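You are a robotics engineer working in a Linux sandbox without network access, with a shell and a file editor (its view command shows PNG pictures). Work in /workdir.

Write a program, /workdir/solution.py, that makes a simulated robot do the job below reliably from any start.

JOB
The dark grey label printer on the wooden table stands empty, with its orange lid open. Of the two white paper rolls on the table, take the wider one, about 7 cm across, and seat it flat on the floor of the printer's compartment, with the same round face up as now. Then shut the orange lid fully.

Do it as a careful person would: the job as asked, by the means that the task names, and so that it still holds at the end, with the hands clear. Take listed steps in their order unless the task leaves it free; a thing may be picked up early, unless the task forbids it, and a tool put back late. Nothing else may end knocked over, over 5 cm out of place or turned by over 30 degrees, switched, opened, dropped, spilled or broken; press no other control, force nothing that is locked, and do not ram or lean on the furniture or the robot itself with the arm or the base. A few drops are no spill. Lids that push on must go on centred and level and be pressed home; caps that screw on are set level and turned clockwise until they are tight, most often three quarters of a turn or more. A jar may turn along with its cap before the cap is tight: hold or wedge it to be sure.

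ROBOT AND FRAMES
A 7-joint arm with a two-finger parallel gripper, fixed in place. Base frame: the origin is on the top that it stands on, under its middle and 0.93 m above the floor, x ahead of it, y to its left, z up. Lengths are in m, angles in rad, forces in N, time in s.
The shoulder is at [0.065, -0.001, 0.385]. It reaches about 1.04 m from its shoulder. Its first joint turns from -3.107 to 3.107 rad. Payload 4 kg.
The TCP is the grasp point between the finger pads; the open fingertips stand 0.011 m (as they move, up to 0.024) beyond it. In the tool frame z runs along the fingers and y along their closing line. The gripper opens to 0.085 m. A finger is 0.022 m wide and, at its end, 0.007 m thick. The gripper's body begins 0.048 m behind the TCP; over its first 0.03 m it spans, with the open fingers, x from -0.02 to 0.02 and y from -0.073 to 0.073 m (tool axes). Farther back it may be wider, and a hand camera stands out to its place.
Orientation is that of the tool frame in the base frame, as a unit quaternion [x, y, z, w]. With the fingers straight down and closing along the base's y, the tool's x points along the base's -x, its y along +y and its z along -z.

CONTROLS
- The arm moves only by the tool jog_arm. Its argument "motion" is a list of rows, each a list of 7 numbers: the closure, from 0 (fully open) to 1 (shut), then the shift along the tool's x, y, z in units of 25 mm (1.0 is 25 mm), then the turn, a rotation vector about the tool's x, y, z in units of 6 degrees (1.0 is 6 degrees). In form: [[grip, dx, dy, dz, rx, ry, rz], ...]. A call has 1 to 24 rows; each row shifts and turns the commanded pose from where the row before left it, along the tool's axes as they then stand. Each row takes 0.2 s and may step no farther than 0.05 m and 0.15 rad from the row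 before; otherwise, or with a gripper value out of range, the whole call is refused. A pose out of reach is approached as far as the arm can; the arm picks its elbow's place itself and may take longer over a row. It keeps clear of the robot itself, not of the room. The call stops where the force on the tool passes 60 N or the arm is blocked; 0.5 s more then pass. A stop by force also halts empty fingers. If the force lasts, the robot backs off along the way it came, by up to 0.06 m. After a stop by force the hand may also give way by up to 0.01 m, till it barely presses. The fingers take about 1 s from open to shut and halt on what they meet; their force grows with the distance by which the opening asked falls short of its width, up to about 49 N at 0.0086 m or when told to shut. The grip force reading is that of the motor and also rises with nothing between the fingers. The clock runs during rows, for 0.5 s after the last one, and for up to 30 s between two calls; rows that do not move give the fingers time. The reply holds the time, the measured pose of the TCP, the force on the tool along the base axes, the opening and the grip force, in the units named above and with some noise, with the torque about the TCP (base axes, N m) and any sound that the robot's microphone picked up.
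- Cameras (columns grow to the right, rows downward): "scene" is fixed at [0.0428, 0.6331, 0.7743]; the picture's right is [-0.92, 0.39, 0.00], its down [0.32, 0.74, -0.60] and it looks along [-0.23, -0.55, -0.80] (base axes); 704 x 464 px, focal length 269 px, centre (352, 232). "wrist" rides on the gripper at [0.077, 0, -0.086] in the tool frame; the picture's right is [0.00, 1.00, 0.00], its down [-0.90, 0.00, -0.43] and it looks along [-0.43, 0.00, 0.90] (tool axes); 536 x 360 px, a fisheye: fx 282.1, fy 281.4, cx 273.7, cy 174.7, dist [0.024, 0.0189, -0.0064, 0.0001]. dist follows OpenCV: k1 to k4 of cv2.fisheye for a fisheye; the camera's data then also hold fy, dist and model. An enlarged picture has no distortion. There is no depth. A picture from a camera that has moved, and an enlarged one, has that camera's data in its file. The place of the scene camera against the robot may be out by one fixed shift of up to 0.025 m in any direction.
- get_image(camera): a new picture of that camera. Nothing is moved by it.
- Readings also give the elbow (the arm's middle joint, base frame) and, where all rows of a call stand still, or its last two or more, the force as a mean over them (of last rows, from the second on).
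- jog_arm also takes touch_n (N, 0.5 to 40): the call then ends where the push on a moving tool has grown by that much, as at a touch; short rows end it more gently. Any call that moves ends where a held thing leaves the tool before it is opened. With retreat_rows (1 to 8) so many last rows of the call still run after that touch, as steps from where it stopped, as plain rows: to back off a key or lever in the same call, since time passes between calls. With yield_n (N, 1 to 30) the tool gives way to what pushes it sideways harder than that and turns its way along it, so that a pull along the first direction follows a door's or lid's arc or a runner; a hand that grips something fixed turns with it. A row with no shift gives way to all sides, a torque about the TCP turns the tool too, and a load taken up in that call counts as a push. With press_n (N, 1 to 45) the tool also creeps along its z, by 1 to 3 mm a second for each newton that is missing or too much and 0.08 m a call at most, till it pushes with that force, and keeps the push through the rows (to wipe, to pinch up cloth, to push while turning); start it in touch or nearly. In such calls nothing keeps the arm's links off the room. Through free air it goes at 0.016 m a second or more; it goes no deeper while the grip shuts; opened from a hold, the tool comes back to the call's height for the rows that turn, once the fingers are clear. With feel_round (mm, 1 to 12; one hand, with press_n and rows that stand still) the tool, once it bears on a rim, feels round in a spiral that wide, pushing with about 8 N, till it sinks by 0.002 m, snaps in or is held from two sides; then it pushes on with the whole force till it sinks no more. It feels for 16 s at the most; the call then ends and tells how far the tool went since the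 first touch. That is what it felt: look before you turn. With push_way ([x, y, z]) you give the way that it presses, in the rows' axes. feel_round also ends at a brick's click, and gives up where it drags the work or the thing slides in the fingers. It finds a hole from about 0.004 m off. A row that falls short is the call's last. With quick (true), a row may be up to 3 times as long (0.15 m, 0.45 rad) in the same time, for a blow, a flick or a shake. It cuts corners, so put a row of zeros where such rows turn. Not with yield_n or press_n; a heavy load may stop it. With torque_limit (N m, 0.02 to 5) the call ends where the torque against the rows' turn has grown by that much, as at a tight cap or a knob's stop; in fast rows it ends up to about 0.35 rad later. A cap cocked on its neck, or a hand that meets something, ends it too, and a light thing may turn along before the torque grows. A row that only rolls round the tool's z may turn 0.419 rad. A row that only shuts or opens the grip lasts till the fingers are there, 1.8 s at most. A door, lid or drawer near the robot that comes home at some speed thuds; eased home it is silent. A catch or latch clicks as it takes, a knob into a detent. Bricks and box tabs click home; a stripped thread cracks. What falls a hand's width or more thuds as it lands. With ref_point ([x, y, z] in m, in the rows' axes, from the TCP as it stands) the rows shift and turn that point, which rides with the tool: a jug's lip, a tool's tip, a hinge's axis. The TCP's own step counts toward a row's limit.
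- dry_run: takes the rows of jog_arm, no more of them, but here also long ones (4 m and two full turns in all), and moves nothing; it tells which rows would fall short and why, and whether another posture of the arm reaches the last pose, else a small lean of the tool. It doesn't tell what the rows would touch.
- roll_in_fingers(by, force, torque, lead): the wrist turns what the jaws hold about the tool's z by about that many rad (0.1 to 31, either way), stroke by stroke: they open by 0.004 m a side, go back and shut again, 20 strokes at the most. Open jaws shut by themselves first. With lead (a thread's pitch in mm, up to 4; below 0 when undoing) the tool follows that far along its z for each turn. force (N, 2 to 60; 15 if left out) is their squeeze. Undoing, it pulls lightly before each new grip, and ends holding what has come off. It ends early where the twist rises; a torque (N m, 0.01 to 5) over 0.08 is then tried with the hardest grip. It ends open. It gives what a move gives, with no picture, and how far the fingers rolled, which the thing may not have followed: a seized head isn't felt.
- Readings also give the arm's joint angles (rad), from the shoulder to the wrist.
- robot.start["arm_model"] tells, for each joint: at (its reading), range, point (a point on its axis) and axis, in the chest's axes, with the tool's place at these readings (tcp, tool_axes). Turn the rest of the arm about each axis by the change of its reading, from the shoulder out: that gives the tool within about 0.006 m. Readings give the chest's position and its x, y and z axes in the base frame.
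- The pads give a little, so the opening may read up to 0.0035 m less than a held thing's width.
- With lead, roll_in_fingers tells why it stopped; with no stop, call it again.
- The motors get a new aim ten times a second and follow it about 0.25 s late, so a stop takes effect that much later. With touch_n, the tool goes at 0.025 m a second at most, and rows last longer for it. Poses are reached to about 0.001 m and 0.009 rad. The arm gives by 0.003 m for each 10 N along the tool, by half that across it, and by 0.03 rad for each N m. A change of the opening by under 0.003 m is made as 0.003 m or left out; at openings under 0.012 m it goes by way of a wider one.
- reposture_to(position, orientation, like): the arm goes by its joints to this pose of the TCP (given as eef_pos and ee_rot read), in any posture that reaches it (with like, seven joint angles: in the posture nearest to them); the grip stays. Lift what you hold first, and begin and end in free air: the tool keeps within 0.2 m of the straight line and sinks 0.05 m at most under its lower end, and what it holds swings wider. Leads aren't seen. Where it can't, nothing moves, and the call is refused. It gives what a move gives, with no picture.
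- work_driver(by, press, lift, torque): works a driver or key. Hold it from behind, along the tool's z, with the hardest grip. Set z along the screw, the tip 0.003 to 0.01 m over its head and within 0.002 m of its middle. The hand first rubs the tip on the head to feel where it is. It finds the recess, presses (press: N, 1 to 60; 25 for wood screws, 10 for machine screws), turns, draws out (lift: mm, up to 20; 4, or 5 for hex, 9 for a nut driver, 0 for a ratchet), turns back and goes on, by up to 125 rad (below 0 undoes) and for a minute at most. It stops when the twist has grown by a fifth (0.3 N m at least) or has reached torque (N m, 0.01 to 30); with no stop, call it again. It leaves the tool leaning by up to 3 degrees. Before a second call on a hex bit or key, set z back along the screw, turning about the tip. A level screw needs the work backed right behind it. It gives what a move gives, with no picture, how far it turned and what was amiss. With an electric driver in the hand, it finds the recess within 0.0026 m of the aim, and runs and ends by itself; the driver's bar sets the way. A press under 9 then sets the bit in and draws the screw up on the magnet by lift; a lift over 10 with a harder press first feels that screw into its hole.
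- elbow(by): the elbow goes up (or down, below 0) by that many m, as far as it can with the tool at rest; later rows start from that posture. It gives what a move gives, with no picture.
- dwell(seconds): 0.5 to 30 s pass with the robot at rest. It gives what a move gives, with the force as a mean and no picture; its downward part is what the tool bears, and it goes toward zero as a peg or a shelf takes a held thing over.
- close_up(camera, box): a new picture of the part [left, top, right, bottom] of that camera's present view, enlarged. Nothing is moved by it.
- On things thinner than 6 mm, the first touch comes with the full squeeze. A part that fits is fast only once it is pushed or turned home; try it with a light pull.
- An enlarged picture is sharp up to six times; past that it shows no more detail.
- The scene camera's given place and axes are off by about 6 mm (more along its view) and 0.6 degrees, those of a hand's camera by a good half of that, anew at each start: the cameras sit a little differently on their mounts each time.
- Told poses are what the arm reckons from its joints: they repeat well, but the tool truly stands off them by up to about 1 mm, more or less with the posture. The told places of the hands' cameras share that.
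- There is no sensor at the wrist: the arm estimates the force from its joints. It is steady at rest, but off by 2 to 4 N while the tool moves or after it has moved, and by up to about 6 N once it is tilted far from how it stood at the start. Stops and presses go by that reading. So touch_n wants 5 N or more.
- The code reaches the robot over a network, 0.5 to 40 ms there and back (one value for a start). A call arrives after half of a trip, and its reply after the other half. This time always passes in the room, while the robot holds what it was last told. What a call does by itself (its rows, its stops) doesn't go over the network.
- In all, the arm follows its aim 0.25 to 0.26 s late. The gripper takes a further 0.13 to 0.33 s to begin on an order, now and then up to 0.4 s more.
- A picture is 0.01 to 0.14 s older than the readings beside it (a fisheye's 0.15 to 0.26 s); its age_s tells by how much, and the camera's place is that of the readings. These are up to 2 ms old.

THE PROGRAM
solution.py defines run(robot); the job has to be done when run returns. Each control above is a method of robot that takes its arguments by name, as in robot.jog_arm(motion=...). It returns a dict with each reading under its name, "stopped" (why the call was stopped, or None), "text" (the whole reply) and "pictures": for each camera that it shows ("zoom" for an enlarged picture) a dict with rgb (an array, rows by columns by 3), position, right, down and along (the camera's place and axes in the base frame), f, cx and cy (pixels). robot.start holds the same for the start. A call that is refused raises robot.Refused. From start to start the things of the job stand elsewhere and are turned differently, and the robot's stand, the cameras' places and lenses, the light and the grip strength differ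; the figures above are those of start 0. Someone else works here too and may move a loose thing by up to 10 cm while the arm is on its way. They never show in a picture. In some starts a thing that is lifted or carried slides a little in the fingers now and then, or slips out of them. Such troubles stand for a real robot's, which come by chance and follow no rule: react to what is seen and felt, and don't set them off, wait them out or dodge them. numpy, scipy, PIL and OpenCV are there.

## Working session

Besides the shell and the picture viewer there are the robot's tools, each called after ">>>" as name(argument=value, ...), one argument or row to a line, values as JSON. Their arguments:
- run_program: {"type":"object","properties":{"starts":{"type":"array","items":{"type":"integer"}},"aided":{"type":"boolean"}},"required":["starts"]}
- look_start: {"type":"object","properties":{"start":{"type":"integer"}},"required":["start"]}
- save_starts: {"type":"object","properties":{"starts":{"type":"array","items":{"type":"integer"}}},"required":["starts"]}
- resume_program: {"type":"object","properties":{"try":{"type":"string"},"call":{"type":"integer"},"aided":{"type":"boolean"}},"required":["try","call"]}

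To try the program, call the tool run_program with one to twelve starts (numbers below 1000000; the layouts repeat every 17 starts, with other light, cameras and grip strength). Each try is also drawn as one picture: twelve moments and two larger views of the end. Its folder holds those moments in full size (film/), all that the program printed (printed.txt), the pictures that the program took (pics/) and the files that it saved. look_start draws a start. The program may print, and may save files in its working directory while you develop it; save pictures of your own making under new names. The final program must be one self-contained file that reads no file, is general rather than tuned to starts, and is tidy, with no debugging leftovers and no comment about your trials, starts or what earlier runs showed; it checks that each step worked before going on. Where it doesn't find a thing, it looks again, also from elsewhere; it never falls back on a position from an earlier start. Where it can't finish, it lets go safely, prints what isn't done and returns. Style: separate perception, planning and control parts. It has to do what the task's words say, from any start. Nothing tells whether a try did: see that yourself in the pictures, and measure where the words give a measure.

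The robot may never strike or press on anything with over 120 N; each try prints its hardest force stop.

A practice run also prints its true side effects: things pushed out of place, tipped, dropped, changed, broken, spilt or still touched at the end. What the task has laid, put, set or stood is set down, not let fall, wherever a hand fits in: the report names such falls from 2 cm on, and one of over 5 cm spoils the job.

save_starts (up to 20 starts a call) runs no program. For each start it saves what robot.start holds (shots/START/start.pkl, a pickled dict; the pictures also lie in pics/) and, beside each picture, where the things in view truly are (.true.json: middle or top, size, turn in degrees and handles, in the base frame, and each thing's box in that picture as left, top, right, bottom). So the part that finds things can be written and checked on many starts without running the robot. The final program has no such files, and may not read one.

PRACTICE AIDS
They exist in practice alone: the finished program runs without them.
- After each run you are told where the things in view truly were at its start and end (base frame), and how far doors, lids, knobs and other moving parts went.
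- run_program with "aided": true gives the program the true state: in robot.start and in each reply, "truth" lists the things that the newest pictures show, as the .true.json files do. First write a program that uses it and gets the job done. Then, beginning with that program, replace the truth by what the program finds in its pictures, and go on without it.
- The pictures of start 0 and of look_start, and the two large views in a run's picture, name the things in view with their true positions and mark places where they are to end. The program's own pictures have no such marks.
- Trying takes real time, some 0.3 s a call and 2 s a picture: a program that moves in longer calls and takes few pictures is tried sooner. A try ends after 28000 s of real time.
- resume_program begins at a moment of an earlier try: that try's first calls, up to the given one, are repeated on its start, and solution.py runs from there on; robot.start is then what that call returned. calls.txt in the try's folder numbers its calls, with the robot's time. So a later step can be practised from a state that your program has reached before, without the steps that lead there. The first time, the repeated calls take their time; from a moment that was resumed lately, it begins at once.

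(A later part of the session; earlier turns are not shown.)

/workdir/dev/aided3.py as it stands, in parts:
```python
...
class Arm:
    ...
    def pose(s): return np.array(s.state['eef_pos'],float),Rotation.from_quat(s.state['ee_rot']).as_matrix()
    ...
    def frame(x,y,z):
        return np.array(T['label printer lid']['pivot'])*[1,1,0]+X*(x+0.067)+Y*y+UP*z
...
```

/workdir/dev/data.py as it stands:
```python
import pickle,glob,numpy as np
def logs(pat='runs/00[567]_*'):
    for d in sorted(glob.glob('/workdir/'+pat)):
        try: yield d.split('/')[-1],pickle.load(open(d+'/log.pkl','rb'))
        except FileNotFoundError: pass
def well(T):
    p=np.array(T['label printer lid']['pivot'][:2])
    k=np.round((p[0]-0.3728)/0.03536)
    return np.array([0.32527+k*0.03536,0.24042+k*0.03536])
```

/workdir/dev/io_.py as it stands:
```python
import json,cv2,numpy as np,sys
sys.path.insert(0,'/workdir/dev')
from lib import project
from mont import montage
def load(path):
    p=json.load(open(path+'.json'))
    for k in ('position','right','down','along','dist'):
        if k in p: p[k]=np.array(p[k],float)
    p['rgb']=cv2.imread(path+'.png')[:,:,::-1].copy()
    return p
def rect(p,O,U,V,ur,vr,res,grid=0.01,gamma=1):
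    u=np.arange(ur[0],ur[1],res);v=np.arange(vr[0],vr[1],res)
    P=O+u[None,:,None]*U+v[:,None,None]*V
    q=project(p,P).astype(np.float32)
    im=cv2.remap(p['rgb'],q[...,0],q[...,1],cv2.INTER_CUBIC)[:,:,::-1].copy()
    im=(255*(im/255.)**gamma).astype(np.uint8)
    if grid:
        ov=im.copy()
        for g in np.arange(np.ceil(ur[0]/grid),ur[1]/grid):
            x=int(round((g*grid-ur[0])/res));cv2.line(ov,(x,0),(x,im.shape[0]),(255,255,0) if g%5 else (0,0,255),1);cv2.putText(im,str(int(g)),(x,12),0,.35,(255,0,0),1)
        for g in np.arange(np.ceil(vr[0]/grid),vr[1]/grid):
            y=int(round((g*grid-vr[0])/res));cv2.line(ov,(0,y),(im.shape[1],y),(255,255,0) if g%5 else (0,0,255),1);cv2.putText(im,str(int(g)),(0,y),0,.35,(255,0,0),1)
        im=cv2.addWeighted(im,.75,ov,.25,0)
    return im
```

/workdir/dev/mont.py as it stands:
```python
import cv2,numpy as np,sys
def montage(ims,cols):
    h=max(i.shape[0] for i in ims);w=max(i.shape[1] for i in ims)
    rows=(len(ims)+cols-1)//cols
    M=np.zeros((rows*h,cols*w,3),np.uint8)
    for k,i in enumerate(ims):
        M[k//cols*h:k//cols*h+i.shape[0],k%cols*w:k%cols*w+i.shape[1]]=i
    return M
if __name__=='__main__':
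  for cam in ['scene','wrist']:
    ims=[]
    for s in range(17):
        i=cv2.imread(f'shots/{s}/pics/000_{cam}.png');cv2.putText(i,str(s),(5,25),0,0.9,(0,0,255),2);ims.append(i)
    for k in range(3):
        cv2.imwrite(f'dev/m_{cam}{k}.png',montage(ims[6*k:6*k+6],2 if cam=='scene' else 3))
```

View /workdir/dev/a.png

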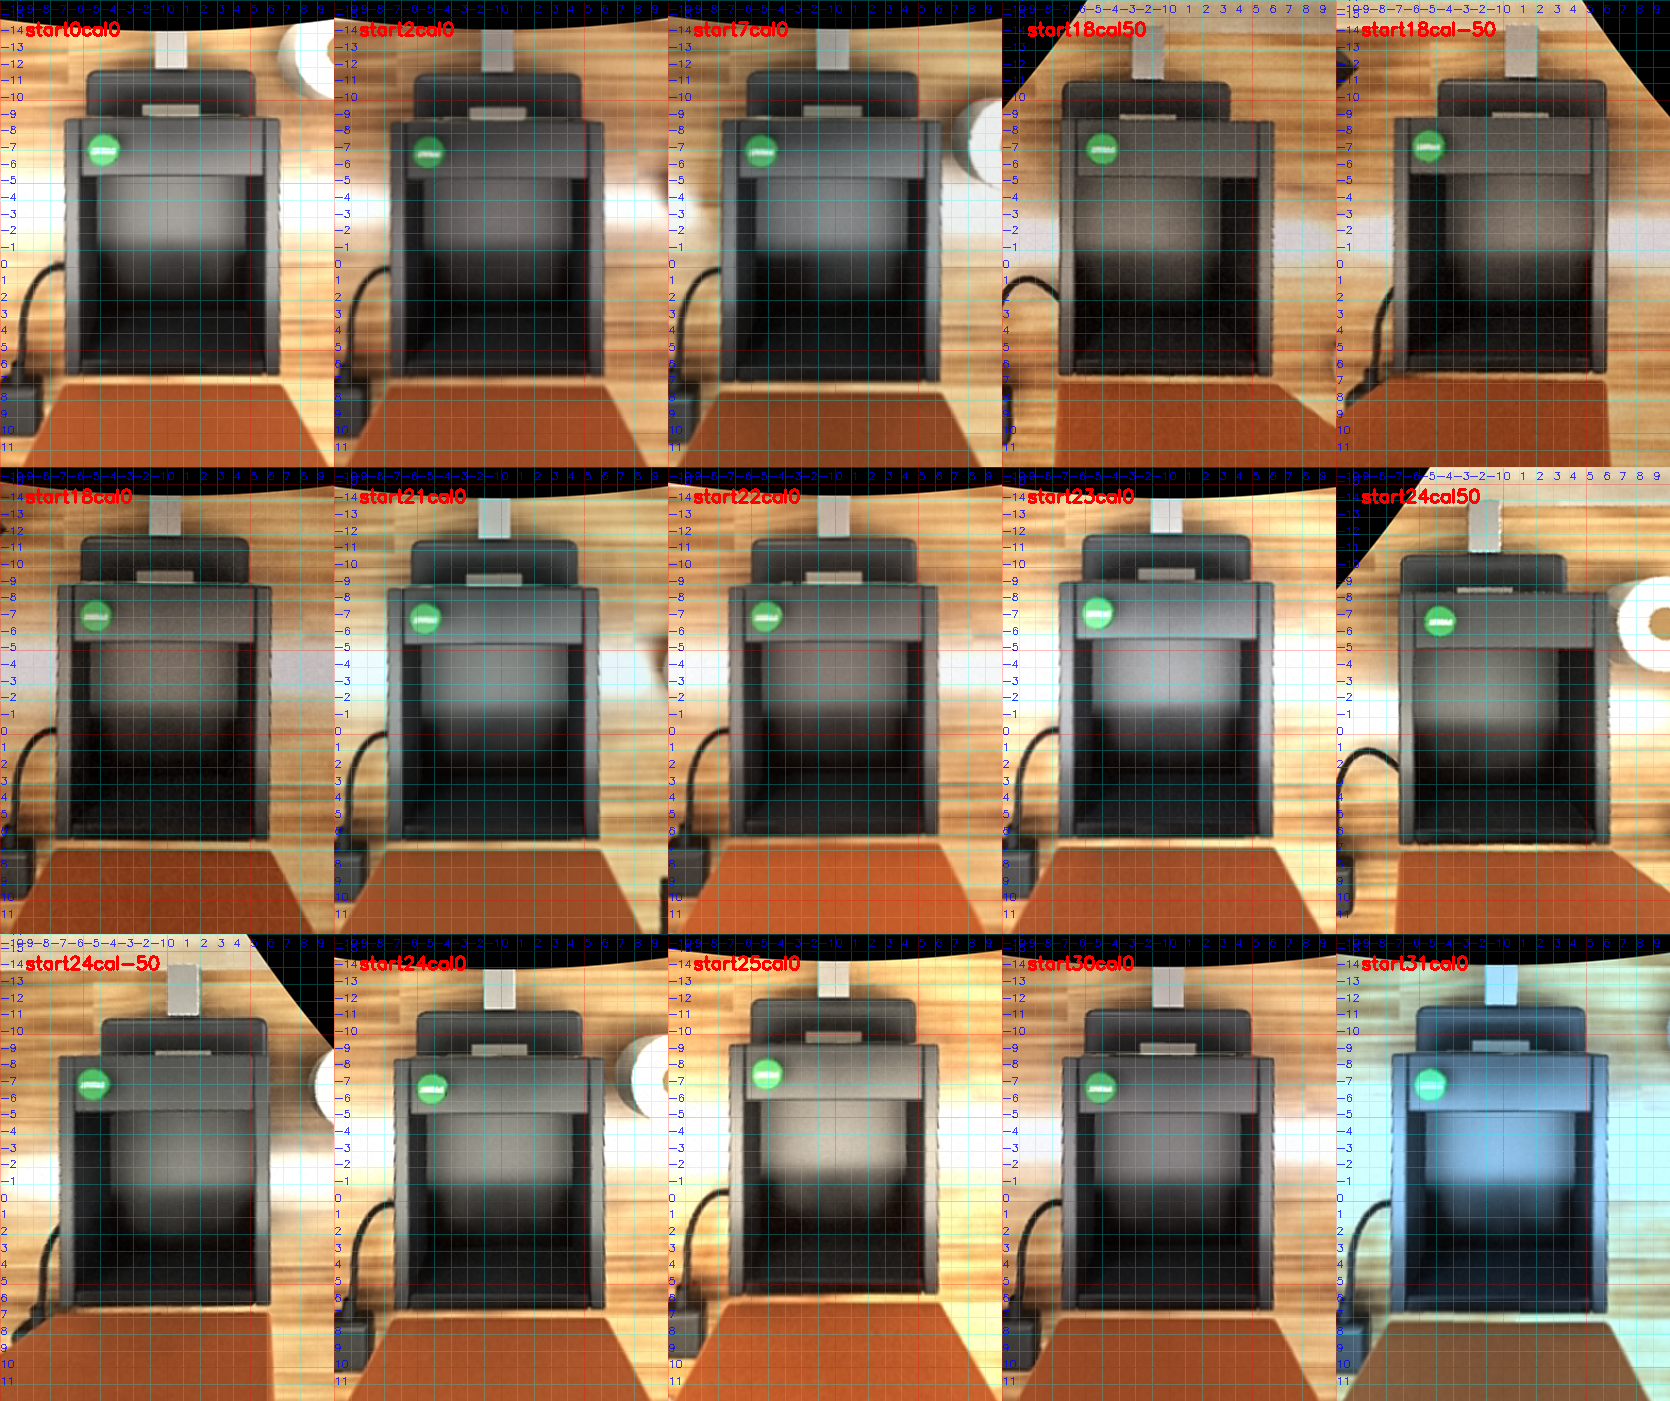

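>>> save_starts(
  starts=[100,101,102,103,104,105,106,107,108,109,110,111,112,113,114,115,116,117,118,119],
)

```text
shots/100: start.pkl, pics/000_scene.true.json, pics/000_wrist.true.json
shots/101: start.pkl, pics/000_scene.true.json, pics/000_wrist.true.json
shots/102: start.pkl, pics/000_scene.true.json, pics/000_wrist.true.json
shots/103: start.pkl, pics/000_scene.true.json, pics/000_wrist.true.json
shots/104: start.pkl, pics/000_scene.true.json, pics/000_wrist.true.json
shots/105: start.pkl, pics/000_scene.true.json, pics/000_wrist.true.json
shots/106: start.pkl, pics/000_scene.true.json, pics/000_wrist.true.json
shots/107: start.pkl, pics/000_scene.true.json, pics/000_wrist.true.json
shots/108: start.pkl, pics/000_scene.true.json, pics/000_wrist.true.json
shots/109: start.pkl, pics/000_scene.true.json, pics/000_wrist.true.json
shots/110: start.pkl, pics/000_scene.true.json, pics/000_wrist.true.json
shots/111: start.pkl, pics/000_scene.true.json, pics/000_wrist.true.json
shots/112: start.pkl, pics/000_scene.true.json, pics/000_wrist.true.json
shots/113: start.pkl, pics/000_scene.true.json, pics/000_wrist.true.json
shots/114: start.pkl, pics/000_scene.true.json, pics/000_wrist.true.json
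shots/115: start.pkl, pics/000_scene.true.json, pics/000_wrist.true.json
shots/116: start.pkl, pics/000_scene.true.json, pics/000_wrist.true.json
shots/117: start.pkl, pics/000_scene.true.json, pics/000_wrist.true.json
shots/118: start.pkl, pics/000_scene.true.json, pics/000_wrist.true.json
shots/119: start.pkl, pics/000_scene.true.json, pics/000_wrist.true.json
```

>>> save_starts(
  starts=[120,121,122,123,124,125,126,127,128,129,130,131,132,133,134,135,136,137,138,31],
)

```text
shots/120: start.pkl, pics/000_scene.true.json, pics/000_wrist.true.json
shots/121: start.pkl, pics/000_scene.true.json, pics/000_wrist.true.json
shots/122: start.pkl, pics/000_scene.true.json, pics/000_wrist.true.json
shots/123: start.pkl, pics/000_scene.true.json, pics/000_wrist.true.json
shots/124: start.pkl, pics/000_scene.true.json, pics/000_wrist.true.json
shots/125: start.pkl, pics/000_scene.true.json, pics/000_wrist.true.json
shots/126: start.pkl, pics/000_scene.true.json, pics/000_wrist.true.json
shots/127: start.pkl, pics/000_scene.true.json, pics/000_wrist.true.json
shots/128: start.pkl, pics/000_scene.true.json, pics/000_wrist.true.json
shots/129: start.pkl, pics/000_scene.true.json, pics/000_wrist.true.json
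shots/130: start.pkl, pics/000_scene.true.json, pics/000_wrist.true.json
shots/131: start.pkl, pics/000_scene.true.json, pics/000_wrist.true.json
shots/132: start.pkl, pics/000_scene.true.json, pics/000_wrist.true.json
shots/133: start.pkl, pics/000_scene.true.json, pics/000_wrist.true.json
shots/134: start.pkl, pics/000_scene.true.json, pics/000_wrist.true.json
shots/135: start.pkl, pics/000_scene.true.json, pics/000_wrist.true.json
shots/136: start.pkl, pics/000_scene.true.json, pics/000_wrist.true.json
shots/137: start.pkl, pics/000_scene.true.json, pics/000_wrist.true.json
shots/138: start.pkl, pics/000_scene.true.json, pics/000_wrist.true.json
shots/31: start.pkl, pics/000_scene.true.json, pics/000_wrist.true.json
```

```bash
cd /workdir; python3 - <<'E'
import sys,os;sys.path.insert(0,'/workdir/dev')
from io_ import *
S=sorted(int(s) for s in os.listdir('shots'))
A=np.array([cv2.imread(f'shots/{s}/pics/000_wrist.png') for s in S])
m=(np.percentile(A.max(-1),95,axis=0)<90)
ims=[];ims2=[]
for s,a in zip(S,A):
    k=np.zeros(m.shape,bool);k[305:350,45:135]=1;k[305:350,410:500]=1;k&=m
    g=np.median(a[k],0)[::-1];top=np.percentile(a.reshape(-1,3),99.5,axis=0)[::-1]
    gm=a[k].mean(0)[::-1]
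    print(s,np.round(gm,1),np.round(gm/gm.mean(),2),top,end=' | ' if s%2 else '\n')
    i=cv2.resize(a,None,fx=.38,fy=.38,interpolation=cv2.INTER_AREA);cv2.putText(i,str(s),(3,14),0,.5,(0,0,255),2);ims.append(i)
ims.append(cv2.resize((m*255).astype(np.uint8)[...,None].repeat(3,2),None,fx=.38,fy=.38))
cv2.imwrite('dev/a.png',montage(ims,8))
E
```

```text
0 [39.4 36.  31.8] [1.1  1.01 0.89] [255. 255. 255.]
1 [32.1 28.9 25.6] [1.11 1.   0.89] [234. 235. 236.] | 2 [28.7 25.1 22.4] [1.13 0.99 0.88] [246. 246. 248.]
3 [38.4 35.1 30.2] [1.11 1.02 0.87] [255. 252. 251.] | 4 [36.7 32.2 26.7] [1.15 1.01 0.84] [247. 244. 244.]
5 [42.1 36.7 30.4] [1.16 1.01 0.84] [248. 241. 242.] | 6 [29.4 25.9 22.5] [1.13 1.   0.87] [245. 250. 252.]
7 [29.2 27.4 24.6] [1.08 1.01 0.91] [248. 252. 249.] | 8 [34.6 30.  24.8] [1.16 1.01 0.83] [255. 242. 234.]
9 [47.7 42.7 37.1] [1.12 1.   0.87] [255. 255. 255.] | 10 [43.4 38.2 32.3] [1.14 1.01 0.85] [255. 255. 255.]
11 [36.6 31.8 26.1] [1.16 1.01 0.83] [255. 248. 240.] | 12 [34.2 29.2 23.6] [1.18 1.01 0.81] [255. 255. 255.]
13 [32.2 27.7 23.6] [1.16 1.   0.85] [255. 255. 255.] | 14 [37.5 31.9 26.5] [1.17 1.   0.83] [255. 255. 255.]
15 [34.2 30.  24.2] [1.16 1.02 0.82] [250. 246. 243.] | 16 [38.  31.7 26.3] [1.19 0.99 0.82] [255. 255. 250.]
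31 [32.8 45.7 53.6] [0.74 1.04 1.22] [233. 255. 255.] | 100 [34.4 31.2 26.8] [1.12 1.01 0.87] [239. 236. 235.]
101 [40.5 38.4 35.1] [1.07 1.01 0.92] [255. 255. 255.] | 102 [43.2 36.9 31.3] [1.16 0.99 0.84] [255. 255. 247.]
103 [30.6 27.4 24. ] [1.12 1.   0.88] [229. 224. 223.] | 104 [33.8 32.1 29.2] [1.07 1.01 0.92] [255. 255. 254.]
105 [37.9 34.1 28.5] [1.13 1.02 0.85] [255. 255. 255.] | 106 [36.7 34.6 31.6] [1.07 1.01 0.92] [255. 255. 254.]
107 [33.2 32.8 31.5] [1.02 1.01 0.97] [255. 255. 255.] | 108 [33.9 30.7 26. ] [1.12 1.02 0.86] [242. 240. 231.]
109 [32.  29.4 25.6] [1.1  1.01 0.88] [252. 254. 254.] | 110 [43.6 39.6 35.8] [1.1 1.  0.9] [255. 255. 255.]
111 [43.2 38.7 32.7] [1.13 1.01 0.86] [255. 255. 255.] | 112 [44.1 40.1 33.8] [1.12 1.02 0.86] [231. 223. 226.]
113 [33.1 29.  23.5] [1.16 1.02 0.82] [244. 244. 239.] | 114 [32.9 28.4 24.5] [1.15 0.99 0.86] [255. 255. 255.]
115 [32.1 30.5 28.6] [1.06 1.   0.94] [255. 255. 255.] | 116 [44.8 38.9 35.2] [1.13 0.98 0.89] [255. 255. 255.]
117 [36.5 34.2 30.8] [1.08 1.01 0.91] [252. 255. 255.] | 118 [37.4 34.7 30.9] [1.09 1.01 0.9 ] [255. 255. 254.]
119 [37.3 30.7 25.4] [1.2  0.99 0.82] [255. 255. 255.] | 120 [31.6 30.7 29. ] [1.04 1.01 0.95] [236. 240. 242.]
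121 [37.9 34.1 29.3] [1.12 1.01 0.87] [249. 249. 247.] | 122 [39.  32.5 25.2] [1.21 1.01 0.78] [255. 244. 235.]
123 [28.2 24.8 22.1] [1.13 0.99 0.88] [249. 241. 242.] | 124 [38.7 35.2 30.5] [1.11 1.01 0.88] [242. 241. 240.]
125 [30.4 27.9 26.1] [1.08 0.99 0.93] [248. 247. 249.] | 126 [41.5 36.3 31.8] [1.14 0.99 0.87] [255. 255. 255.]
127 [35.6 32.6 29.6] [1.09 1.   0.91] [255. 255. 255.] | 128 [39.8 34.2 29.6] [1.15 0.99 0.86] [255. 255. 252.]
129 [37.  33.8 31.6] [1.09 0.99 0.93] [255. 255. 255.] | 130 [42.6 37.6 33.3] [1.13 0.99 0.88] [255. 255. 255.]
131 [33.9 31.7 29.7] [1.07 1.   0.93] [255. 255. 255.] | 132 [39.9 35.5 32.6] [1.11 0.99 0.9 ] [255. 255. 255.]
133 [38.2 35.4 32.5] [1.08 1.   0.92] [255. 255. 255.] | 134 [43.3 39.3 34.9] [1.11 1.   0.89] [255. 255. 255.]
135 [32.9 30.5 28.3] [1.08 1.   0.93] [249. 247. 246.] | 136 [38.8 34.6 28.8] [1.14 1.01 0.85] [255. 254. 249.]
137 [40.1 36.1 31.2] [1.12 1.01 0.87] [255. 255. 255.] | 138 [39.2 32.6 26.1] [1.2 1.  0.8] [255. 254. 237.]
```

View /workdir/dev/a.png

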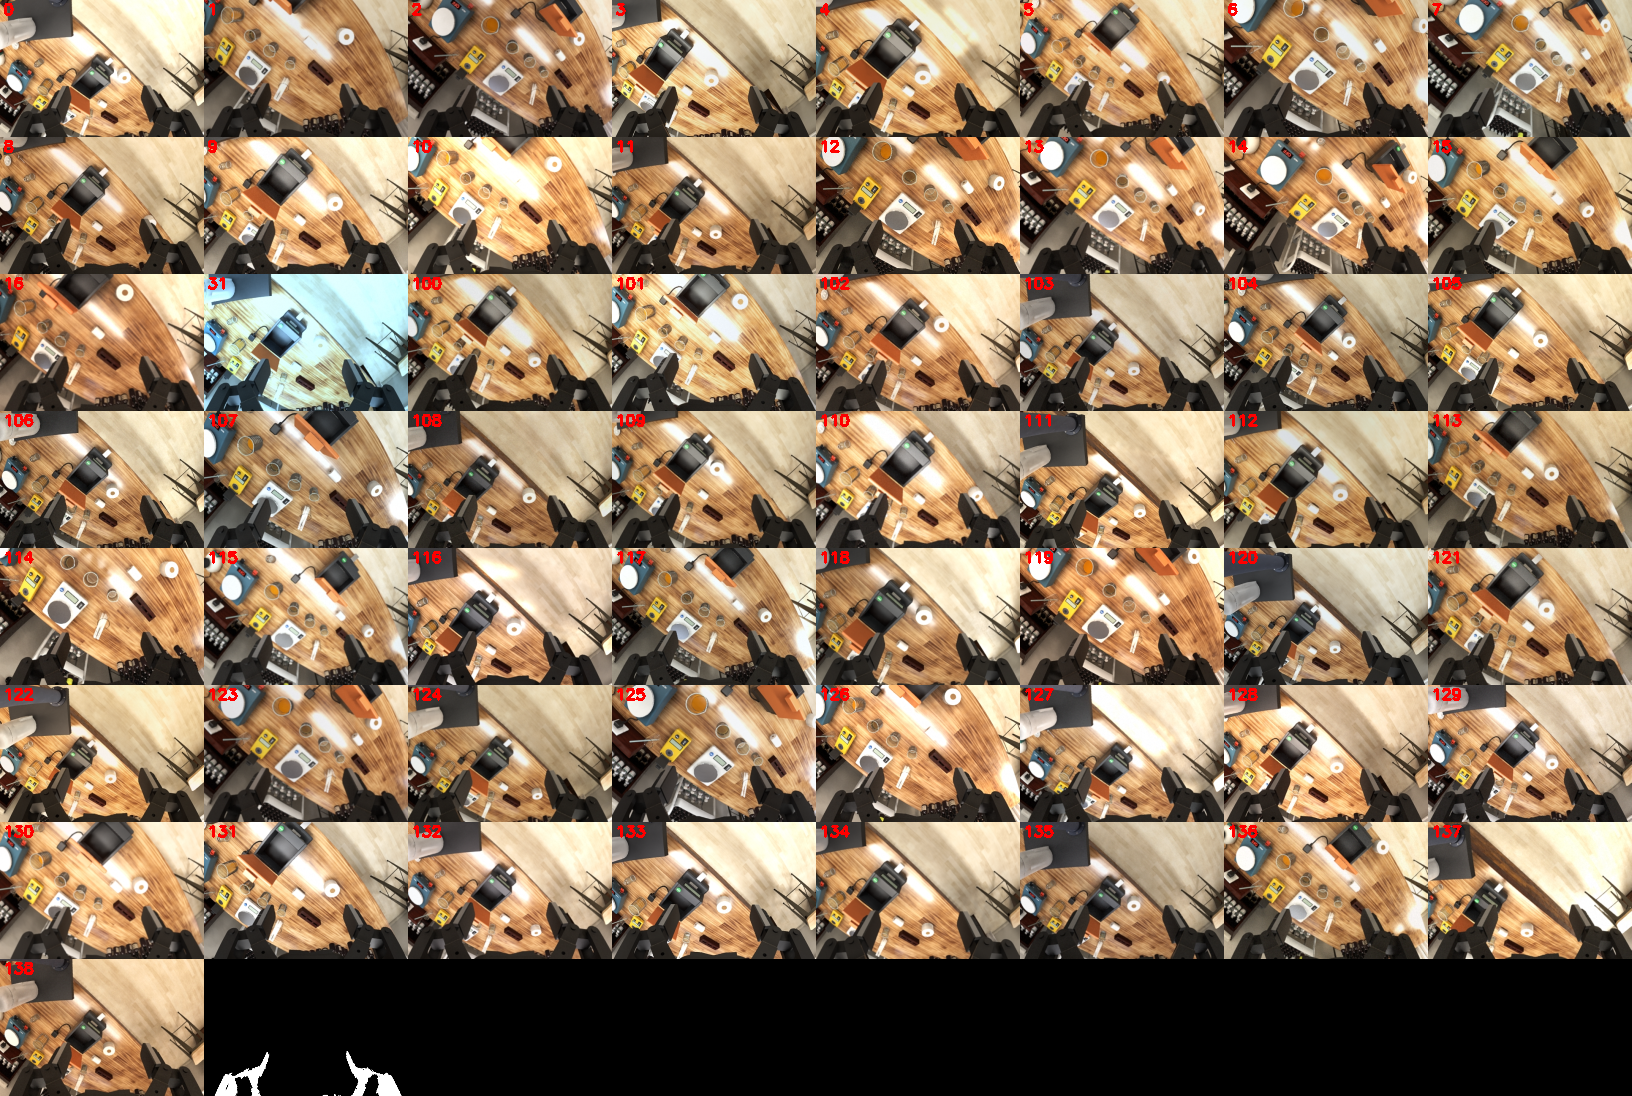

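```bash
cd /workdir; mkdir -p src; cat > src/a_head.py <<'E'
"""Seat the wide label roll in the label printer, then shut the printer's lid.

Lengths are in metres, angles in radians, forces in newtons. The table top is
the plane z = 0 of the base frame. The printer frame lies on the table under the
middle of the compartment, with x towards the printer's front and z up.
"""
from dataclasses import dataclass

import cv2
import numpy as np
from scipy.ndimage import gaussian_filter1d
from scipy.optimize import least_squares
from scipy.spatial.transform import Rotation

UP = np.array([0.0, 0.0, 1.0])

# The roll.
ROLL_RADIUS = 0.036
ROLL_HEIGHT = 0.052
CORE_RADIUS = 0.013

# The printer, in its own frame.
FLOOR_Z = 0.050
RIM_Z = 0.115
WELL_HALF = 0.055
BODY_HALF = 0.0635
BODY_BACK = -0.064
BUTTON = np.array([0.070, 0.041, 0.122])
BUTTON_RADIUS = 0.0095
HINGE_X, HINGE_Z = -0.067, 0.118
LID_LENGTH = 0.128
LID_THICKNESS = 0.008
LID_UPRIGHT = np.radians(80)
LID_WIDEST = np.radians(100)
TAB_X, TAB_TOP_Z = 0.050, 0.146


class Unfinished(Exception):
    """The job cannot be carried on; the message tells why."""


def wrap(angle):
    return (angle + np.pi) % (2 * np.pi) - np.pi


def bearing(angle):
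    """Level unit vector at this angle from the base's x axis."""
    return np.array([np.cos(angle), np.sin(angle), 0.0])


def at_height(point, z):
    return np.array([point[0], point[1], z])


def grid(*axes):
    """All combinations of the given coordinates, one point a row."""
    return np.stack(np.meshgrid(*axes, indexing="ij"), -1).reshape(-1, len(axes))


@dataclass
class Printer:
    """Where the printer stands."""
    x: float
    y: float
    yaw: float

    @property
    def axes(self):
        return Rotation.from_rotvec(self.yaw * UP).as_matrix()

    def to_base(self, points):
        return np.asarray(points, float) @ self.axes.T + [self.x, self.y, 0.0]

    def to_local(self, points):
        return (np.asarray(points, float) - [self.x, self.y, 0.0]) @ self.axes


def lid_point(angle, along, y=0.0, outward=0.0):
    """A point of the lid in the printer frame, with the lid open by angle."""
    c, s = np.cos(angle), np.sin(angle)
    return np.array([HINGE_X + along * c - outward * s, y, HINGE_Z + along * s + outward * c])


E
cat > src/b_perception.py <<'E'
# --------------------------------------------------------------------------
# Perception
# --------------------------------------------------------------------------

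FINGER_COLOUR = np.array([1.12, 1.0, 0.88])
MOUNT_SPREAD = np.array([0.004] * 3 + [0.005] * 3)


def colour_gains(rgb):
    """Channel gains that undo the colour cast, judged on the open, dark grey fingers."""
    rows, cols = rgb.shape[:2]
    band = rgb[int(0.85 * rows):int(0.97 * rows)].astype(float)
    patch = np.hstack([band[:, int(0.09 * cols):int(0.25 * cols)],
                       band[:, int(0.77 * cols):int(0.93 * cols)]]).reshape(-1, 3)
    level = patch.sum(1)
    colour = patch[level <= np.percentile(level, 60)].mean(0) + 1e-6
    return FINGER_COLOUR * colour[1] / colour


class View:
    """A picture of the hand camera, with colours scaled so that white is 1."""

    def __init__(self, picture, gains, mount):
        self.picture = picture
        rgb = picture["rgb"].astype(np.float32) * gains.astype(np.float32)
        white = np.percentile(rgb.reshape(-1, 3), 99.7, axis=0).min()
        self.rgb = np.clip(rgb / max(white, 1.0), 0, 1).astype(np.float32)
        self.position, self.axes = self.placed(mount)

    def placed(self, mount):
        """The camera's place and axes, given the shift and turn of its mount."""
        told = np.column_stack([self.picture[k] for k in ("right", "down", "along")])
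        return (self.picture["position"] + told @ mount[:3],
                told @ Rotation.from_rotvec(mount[3:]).as_matrix())

    def rays(self, points):
        """Directions to points, in the camera's axes."""
        return (points - self.position) @ self.axes

    def colours(self, points):
        """Colours seen towards an array of points; NaN outside the picture."""
        pic = self.picture
        x, y, z = np.moveaxis(self.rays(points), -1, 0)
        off_axis = np.maximum(np.hypot(x, y), 1e-9)
        angle = np.arctan2(off_axis, z)
        if pic.get("model") == "fisheye":
            spread = angle * np.polyval([*pic["dist"][::-1], 1.0], angle ** 2)
        else:
            spread = np.tan(angle)
        u = pic["cx"] + pic["f"] * x * spread / off_axis
        v = pic["cy"] + pic.get("fy", pic["f"]) * y * spread / off_axis
        u = np.where(angle < 1.3, u, -10.0)
        u, v = (np.atleast_2d(a).astype(np.float32) for a in (u, v))
        seen = cv2.remap(self.rgb, u, v, cv2.INTER_LINEAR, borderValue=(np.nan,) * 3)
        return seen.reshape(points.shape)

    def plan(self, centre, half, cell):
        """The level square round centre, as seen from above: its points and their colours."""
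        steps = np.arange(-round(half / cell), round(half / cell) + 1) * cell
        points = centre + grid(steps, steps, [0.0]).reshape(len(steps), len(steps), 3)
        return points, self.colours(points)

    def whole_plan(self, z):
        """All that the camera sees well of the level z."""
        reach = min(1.7 * (self.position[2] - z), 0.7)
        return self.plan(at_height(self.position, z), max(reach, 0.2), 0.002)


def warmth(rgb):
    """Near 0 for white and grey, higher for card, wood and orange."""
    return (rgb[..., 0] - rgb[..., 2]) / (rgb[..., 0] + rgb[..., 2] + 0.15)


def greenness(rgb):
    return np.nan_to_num(rgb[..., 1] - np.maximum(rgb[..., 0], rgb[..., 2]))


def ramp(value, zero, one):
    return np.clip((value - zero) / (one - zero), 0, 1)


def greyness(rgb):
    return ramp(np.abs(warmth(rgb)), 0.22, 0.10) * ramp(rgb.min(-1), 0.95, 0.75)


def orangeness(rgb):
    return ramp((rgb[..., 0] - rgb[..., 1]) / (rgb[..., 0] + 0.1), 0.12, 0.36) * ramp(rgb[..., 0], 0.2, 0.35)


def seen_mean(values, least=0.5):
    """Mean over the last axis of what lies in the picture; 0 where too little does."""
    seen = np.isfinite(values)
    return np.nansum(values, -1) / np.maximum(seen.sum(-1), least * values.shape[-1])


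def green_spots(points, rgb):
    """Middles of the green patches in a plan that are about as large as the print button."""
    cell = np.linalg.norm(points[0, 1] - points[0, 0])
    count, labels = cv2.connectedComponents((greenness(rgb) > 0.07).astype(np.uint8))
    sizes = np.bincount(labels.ravel()) * cell ** 2 / (np.pi * BUTTON_RADIUS ** 2)
    return [points[labels == k].mean(0) for k in range(1, count) if 0.25 < sizes[k] < 3.0]


def find_printer(view):
    """Rough pose of the printer: a green button on a grey body with an orange lid. None if unseen."""
    top = grid(np.linspace(-0.05, 0.08, 9), np.linspace(-0.055, 0.055, 9), [RIM_Z])
    beside = grid(np.linspace(-0.05, 0.08, 9), [-0.08, 0.08], [RIM_Z])
    lid = np.array([lid_point(LID_UPRIGHT, along, y)
                    for along, y in grid(np.linspace(0.015, 0.115, 6), np.linspace(-0.055, 0.055, 7))])
    best, best_score = None, 1.15
    for spot in green_spots(*view.whole_plan(BUTTON[2])):
        poses = [Printer(*Printer(spot[0], spot[1], yaw).to_base(-BUTTON)[:2], yaw)
                 for yaw in np.radians(np.arange(-180, 180, 2))]

        def colours(part):
            return view.colours(np.array([pose.to_base(part) for pose in poses]))

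        score = (seen_mean(greyness(colours(top)), 0.8) + seen_mean(orangeness(colours(lid)))
                 - 0.4 * seen_mean(greyness(colours(beside))))
        score = gaussian_filter1d(score, 1.0, mode="wrap")
        if score.max() > best_score:
            best, best_score = poses[score.argmax()], score.max()
    return best


def step_places(profiles, steps, least):
    """Where each row of profiles rises most steeply, and which rows rise by at least least."""
    slope = gaussian_filter1d(np.nan_to_num(profiles), 2.0, axis=1, order=1, mode="nearest")
    peak = np.clip(slope.argmax(1), 2, len(steps) - 3)
    rows = np.arange(len(profiles))
    before, top, after = (slope[rows, peak + k] for k in (-1, 0, 1))
    shift = np.clip(0.5 * (after - before) / np.maximum(2 * top - before - after, 1e-9), -1, 1)
    rise = (profiles[rows, np.minimum(peak + 5, len(steps) - 1)] - profiles[rows, np.maximum(peak - 5, 0)])
    good = (peak == slope.argmax(1)) & (rise > least) & np.isfinite(profiles).all(1)
    return steps[peak] + shift * (steps[1] - steps[0]), good


@dataclass
class Marks:
    """Places on the printer and the rays along which a view shows them.

    Each counts only along its normal, for an edge tells nothing along its length.
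    """
    view: View
    rays: np.ndarray
    places: np.ndarray
    normals: np.ndarray

    def misses(self, printer, position, axes):
        rays = self.rays @ axes.T
        hits = position + rays * ((self.places[:, 2] - position[2]) / rays[:, 2])[:, None]
        return np.sum((printer.to_local(hits) - self.places) * self.normals, 1)


def button_middle(view, near):
    points, rgb = view.plan(near, 0.022, 0.0004)
    green = cv2.GaussianBlur(greenness(rgb), (0, 0), 1.0)
    mask = (green > max(0.5 * green.max(), 0.05)).astype(np.uint8)
    if not mask.any():
        return None
    cv2.fillConvexPoly(mask, cv2.convexHull(cv2.findNonZero(mask)), 1)
    size = mask.sum() * 0.0004 ** 2 / (np.pi * BUTTON_RADIUS ** 2)
    return points[mask > 0].mean(0) if 0.6 < size < 1.6 else None


def printer_marks(view, printer, search, rearmost):
    """The button and the rim's outer edges ahead of x = rearmost, sought near their expected places."""
    button = button_middle(view, printer.to_base(BUTTON))
    if button is None:
        return None
    lengths = np.linspace(max(rearmost, -0.055), 0.083, 24)
    edges = [(grid(lengths, [side * BODY_HALF], [RIM_Z]), [0, side, 0]) for side in (-1, 1)]
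    if rearmost <= BODY_BACK:
        edges.append((grid([BODY_BACK], np.linspace(-0.048, 0.048, 12), [RIM_Z]), [-1, 0, 0]))
    seen, places, normals = [np.tile(button, (12, 1))], [np.tile(BUTTON, (12, 1))], [np.tile(np.eye(3)[:2], (6, 1))]
    steps = np.arange(-search, search, 0.0003)
    for edge, normal in edges:
        normal = np.array(normal, float)
        red = view.colours(printer.to_base(edge[:, None] + steps[:, None] * normal))[..., 0]
        offsets, good = step_places(red, steps, 0.12)
        if good.mean() < 0.3 and normal[1]:
            return None
        seen.append(printer.to_base(edge + offsets[:, None] * normal)[good])
        places.append(edge[good])
        normals.append(np.tile(normal, (good.sum(), 1)))
    return Marks(view, view.rays(np.vstack(seen)), np.vstack(places), np.vstack(normals))


def robust_fit(misses, start):
    """Fit that shrugs off stray points. misses returns distances in metres."""
    for scale in (0.003, 0.0006):
        start = least_squares(misses, start, loss="cauchy", f_scale=scale, x_scale=0.001).x
    return start


def fit_printer(view, printer, rearmost=BODY_BACK):
    """Exact pose of the printer from a view over it and a rough pose. None if it does not fit."""
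    for search in (0.014, 0.004):
        marks = printer_marks(view, printer, search, rearmost)
        if marks is None:
            return None
        printer = Printer(*robust_fit(lambda q: marks.misses(Printer(*q), view.position, view.axes),
                                      [printer.x, printer.y, printer.yaw]))
    miss = np.median(np.abs(marks.misses(printer, view.position, view.axes)))
    return printer if miss < 0.0035 else None


def fit_mount(views, printers):
    """The shift and turn of the camera's mount that make views at several headings agree.

    printers holds the pose fitted to each view alone. Returns the mount and the
    printer's pose, or None if they cannot be made to agree.
    """
    marks = [printer_marks(view, printer, 0.005, BODY_BACK) for view, printer in zip(views, printers)]
    if any(m is None for m in marks):
        return None

    def misses(q):
        return np.concatenate([m.misses(Printer(*q[:3]), *m.view.placed(q[3:])) for m in marks])

    last = printers[-1]
    q = robust_fit(lambda q: np.concatenate([misses(q)] + [0.0003 * q[3:] / MOUNT_SPREAD] * 8),
                   [last.x, last.y, last.yaw, 0, 0, 0, 0, 0, 0])
    if np.percentile(np.abs(misses(q)), 80) > 0.0012 or np.abs(q[3:] / MOUNT_SPREAD).max() > 4:
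        return None
    return q[3:], Printer(*q[:3])


def fit_circle(view, centre, radius, search, feature, least):
    """The level circle near the given one at which feature rises outwards: (centre, radius) or None."""
    spokes = np.array([bearing(a) for a in np.linspace(0, 2 * np.pi, 60, endpoint=False)])
    for span in (search, 0.5 * search):
        steps = np.linspace(radius - span, radius + span, 2 * round(span / 0.0003))
        radii, good = step_places(feature(view.colours(centre + spokes[:, None] * steps[:, None])), steps, least)
        if good.mean() < 0.5:
            return None
        rim = (centre + spokes * radii[:, None])[good, :2]

        def misses(q):
            return np.linalg.norm(rim - q[:2], axis=1) - q[2]

        q = robust_fit(misses, [centre[0], centre[1], radius])
        centre, radius = at_height(q, centre[2]), q[2]
        if radius < 0.5 * search:
            return None
    distance = np.linalg.norm(centre - view.position)
    return (centre, radius) if np.sum(np.abs(misses(q)) < 0.004 * distance + 0.0004) >= 36 else None


@dataclass
class Roll:
    """The roll's upper face as a view shows it on an assumed level."""
    eye: np.ndarray
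    seen: np.ndarray
    scale: float

    def on_level(self, z):
        """The face's middle if it lies at height z."""
        return self.eye + (self.seen - self.eye) * (z - self.eye[2]) / (self.seen[2] - self.eye[2])

    @property
    def by_size(self):
        """The face's middle, with the distance judged by how large it looks."""
        return self.eye + (self.seen - self.eye) / self.scale


def paperness(rgb):
    return ramp(warmth(rgb), 0.20, 0.08) * ramp(rgb[..., 2], 0.12, 0.30)


def find_roll(view, top_z, near=None, within=0.0):
    """The roll lying flat, its upper face near top_z: a card core inside a wide white ring."""
    points, rgb = view.whole_plan(top_z) if near is None else view.plan(at_height(near, top_z), within + 0.04, 0.002)
    paper, warm = np.nan_to_num(paperness(rgb)), np.nan_to_num(warmth(rgb))
    x, y = np.meshgrid(*[np.arange(-16, 17) * 0.002] * 2)
    radius, sector = np.hypot(x, y), np.floor(np.arctan2(y, x) / (np.pi / 4)) % 8

    def mean(image, mask):
        return cv2.filter2D(image, -1, (mask / mask.sum()).astype(np.float32), borderType=cv2.BORDER_CONSTANT)

    ring = (radius > 0.019) & (radius < 0.031)
    sectors = np.sort([mean(paper, ring & (sector == k)) for k in range(8)], axis=0)
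    contrast = mean(warm, radius < 0.010) - mean(warm, ring)
    score = sectors[:3].mean(0) * np.minimum(contrast, 0.3)
    for _ in range(4):
        best = np.unravel_index(score.argmax(), score.shape)
        if score[best] < 0.04:
            break
        core = fit_circle(view, points[best], CORE_RADIUS, 0.008, lambda c: -warmth(c), 0.25 * contrast[best])
        if core is not None and 0.7 < core[1] / CORE_RADIUS < 1.7:
            return Roll(view.position, core[0], core[1] / CORE_RADIUS)
        score[np.linalg.norm(points - points[best], axis=-1) < 0.02] = 0
    return None


E
cat > dev/t_printer.py <<'E'
import sys,time;sys.path.insert(0,'/workdir/dev')
from data import *
exec(open('/workdir/src/a_head.py').read()+open('/workdir/src/b_perception.py').read())
np.set_printoptions(precision=1,suppress=True,linewidth=200)
def err(p,T):
    if p is None: return 'None'
    t=Printer(*well(T),np.radians(135)); d=t.to_local([p.x,p.y,0])*1000
    return '(%.1f %.1f %.1f)'%(d[0],d[1],np.degrees(wrap(p.yaw-t.yaw)))
mounts={}
for n,L in logs('runs/00[56]_*'):
    g=colour_gains(L[0][1]['rgb']);Z=np.zeros(6)
    out=[]
    V=[];P=[]
    for e in L:
        if e[0] in('start','survey') or e[0].startswith('cal'):
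            v=View(e[1],g,Z);p=find_printer(v);s=e[0]+' '+err(p,e[2])
            if e[0].startswith('cal') and p:
                p=fit_printer(v,p);s+='>'+err(p,e[2]);V.append(v);P.append(p)
            out.append(s)
    print(n,' '.join(out))
    r=fit_mount(V,P)
    if r is None: print('   FAIL');continue
    m,p=r;mounts[n]=m
    out=[]
    for e in L:
        if e[0] in('over','seated','seated_high','lost'):
            out.append(e[0]+err(fit_printer(View(e[1],g,m),p,0.0 if e[0]=='over' else BODY_BACK),e[2]))
    print('    mount',m*1000,err(p,L[2][2]),*out)
pickle.dump(mounts,open('/workdir/dev/mounts.pkl','wb'))
E
time python3 dev/t_printer.py
```

```text
005_start0 start (3.1 -5.0 1.0) survey (3.7 -2.0 -1.0) cal50 (2.3 -3.7 -1.0)>(0.5 -5.1 0.2) cal-50 (1.3 -2.6 1.0)>(-1.6 -2.5 0.2) cal0 (0.4 -2.7 -1.0)>(-1.2 -4.2 0.0)
    mount [-2.  -2.4  4.6 -0.3  1.7  1. ] (1.9 -1.6 0.1) over(0.4 -1.1 -0.7) seated(3.0 -1.3 -0.2) seated_high(2.1 -1.6 0.1)
005_start2 start None survey (0.0 2.1 -1.0) cal50 (-1.3 0.1 -1.0)>(-1.5 -0.1 -0.7) cal-50 (1.0 2.2 1.0)>(-0.1 4.3 -0.6) cal0 (-1.1 2.5 -1.0)>(-1.7 1.7 -0.1)
    mount [ 0.2 -2.6  2.4  0.4  1.9  0.7] (1.3 1.4 0.1) over(-0.2 2.1 -1.3) seated(2.3 1.5 -0.6) seated_high(1.3 1.8 0.0)
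005_start7 start None survey (2.5 -1.9 -1.0) cal50 (-2.3 1.7 -3.0)>(-5.2 3.2 -1.8) cal-50 (2.8 5.5 -1.0)>(0.7 9.1 -3.8) cal0 (-0.3 3.1 -1.0)>(-5.4 -0.4 -0.3)
   FAIL
006_start18 start (0.9 1.7 -1.0) survey (3.4 0.3 1.0) cal50 (0.0 1.1 -1.0)>(-0.7 1.8 -1.5) cal-50 (1.8 1.8 -1.0)>(1.0 1.9 -1.1) cal0 (1.3 2.0 -1.0)>(0.1 1.7 -0.9)
    mount [ 0.5 -0.9  3.8 -1.7  2.1  0.9] (0.7 1.0 -0.5) over(-1.7 1.4 -1.5) lost(0.4 -1.5 -0.2)
006_start21 start None survey None survey (1.1 2.6 1.0) cal50 (-3.4 -1.1 1.0)>(-4.3 1.8 0.1) cal-50 (5.5 1.4 1.0)>(4.9 3.3 0.1) cal0 (0.6 2.0 1.0)>(-0.3 4.6 0.0)
    mount [ 5.2 -0.6  0.4  1.4  2.4  0.5] (1.0 -1.3 0.1) over(-0.4 -0.9 -0.6) lost(0.1 -3.4 0.3)
006_start22 start None survey (0.5 -1.8 1.0) cal50 (1.2 -2.8 1.0)>(1.8 0.5 0.3) cal-50 (2.8 -2.7 1.0)>(3.4 -0.5 0.0) cal0 (0.5 0.7 -1.0)>(2.2 0.7 0.3)
    mount [ 1.   1.2 -1.8  1.2  0.5  0.4] (1.5 -0.6 0.2) over(-0.5 0.0 -0.6) lost(0.3 -2.6 0.4)
006_start23 start (2.1 4.5 -1.0) survey (4.3 2.2 1.0) cal50 (2.1 2.5 -1.0)>(0.8 2.0 -0.3) cal-50 (4.1 -0.6 1.0)>(1.6 1.2 -0.6) cal0 (2.7 2.0 -1.0)>(1.5 1.0 -0.2)
    mount [-0.5  0.3  4.9 -1.3  2.4  1.2] (1.2 1.6 -0.2) over(-4.8 11.2 -7.9) lost(0.8 -0.8 0.1)
006_start24 start (-5.8 -5.2 1.0) survey (-2.1 -1.0 1.0) cal50 (-1.7 -3.7 1.0)>(-2.3 -0.6 0.2) cal-50 (0.8 -0.8 1.0)>(0.5 1.4 0.2) cal0 (-1.2 -2.0 1.0)>(-1.7 0.9 0.1)
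    mount [ 0.7 -0.5 -1.   2.3  3.6  1.4] (-0.2 -0.7 0.1) over(-1.5 0.1 -1.1) seated(1.0 -0.7 -0.4) seated_high(-0.6 -0.9 0.2)
006_start25 start (-6.8 4.8 -5.0) survey None cal50 (3.9 4.2 -1.0)>(5.1 5.4 0.1) cal-50 (5.9 -6.8 1.0)>(6.4 -3.7 -0.1) cal0 (6.2 -0.3 -1.0)>(7.2 0.8 0.0)
    mount [-1.5  5.6  1.2 -0.2  6.4  2.5] (1.4 0.5 -0.0) overNone lostNone
006_start30 start (-0.2 -4.3 1.0) survey (-2.2 1.9 -1.0) cal50 (-1.1 -2.3 -1.0)>(-1.0 -1.3 -0.2) cal-50 (0.7 0.2 1.0)>(-0.3 2.4 -0.3) cal0 (-1.6 0.4 -1.0)>(-1.6 0.7 -0.3)
    mount [-0.5 -2.2  0.2  0.8  2.8  1.4] (1.1 0.4 -0.2) over(-0.3 0.9 -1.4) lost(0.4 -1.8 -0.1)
006_start31 start None survey None cal50 (-1.8 0.6 -1.0)>None cal-50 (3.5 0.2 1.0)>None cal0 (1.2 1.9 -1.0)>NoneTraceback (most recent call last):
  File "/workdir/dev/t_printer.py", line 21, in <module>
    r=fit_mount(V,P)
  File "<string>", line 297, in fit_mount
  File "<string>", line 251, in printer_marks
AttributeError: 'NoneType' object has no attribute 'to_base'

real	0m3.291s
user	0m3.197s
sys	0m0.273s
```

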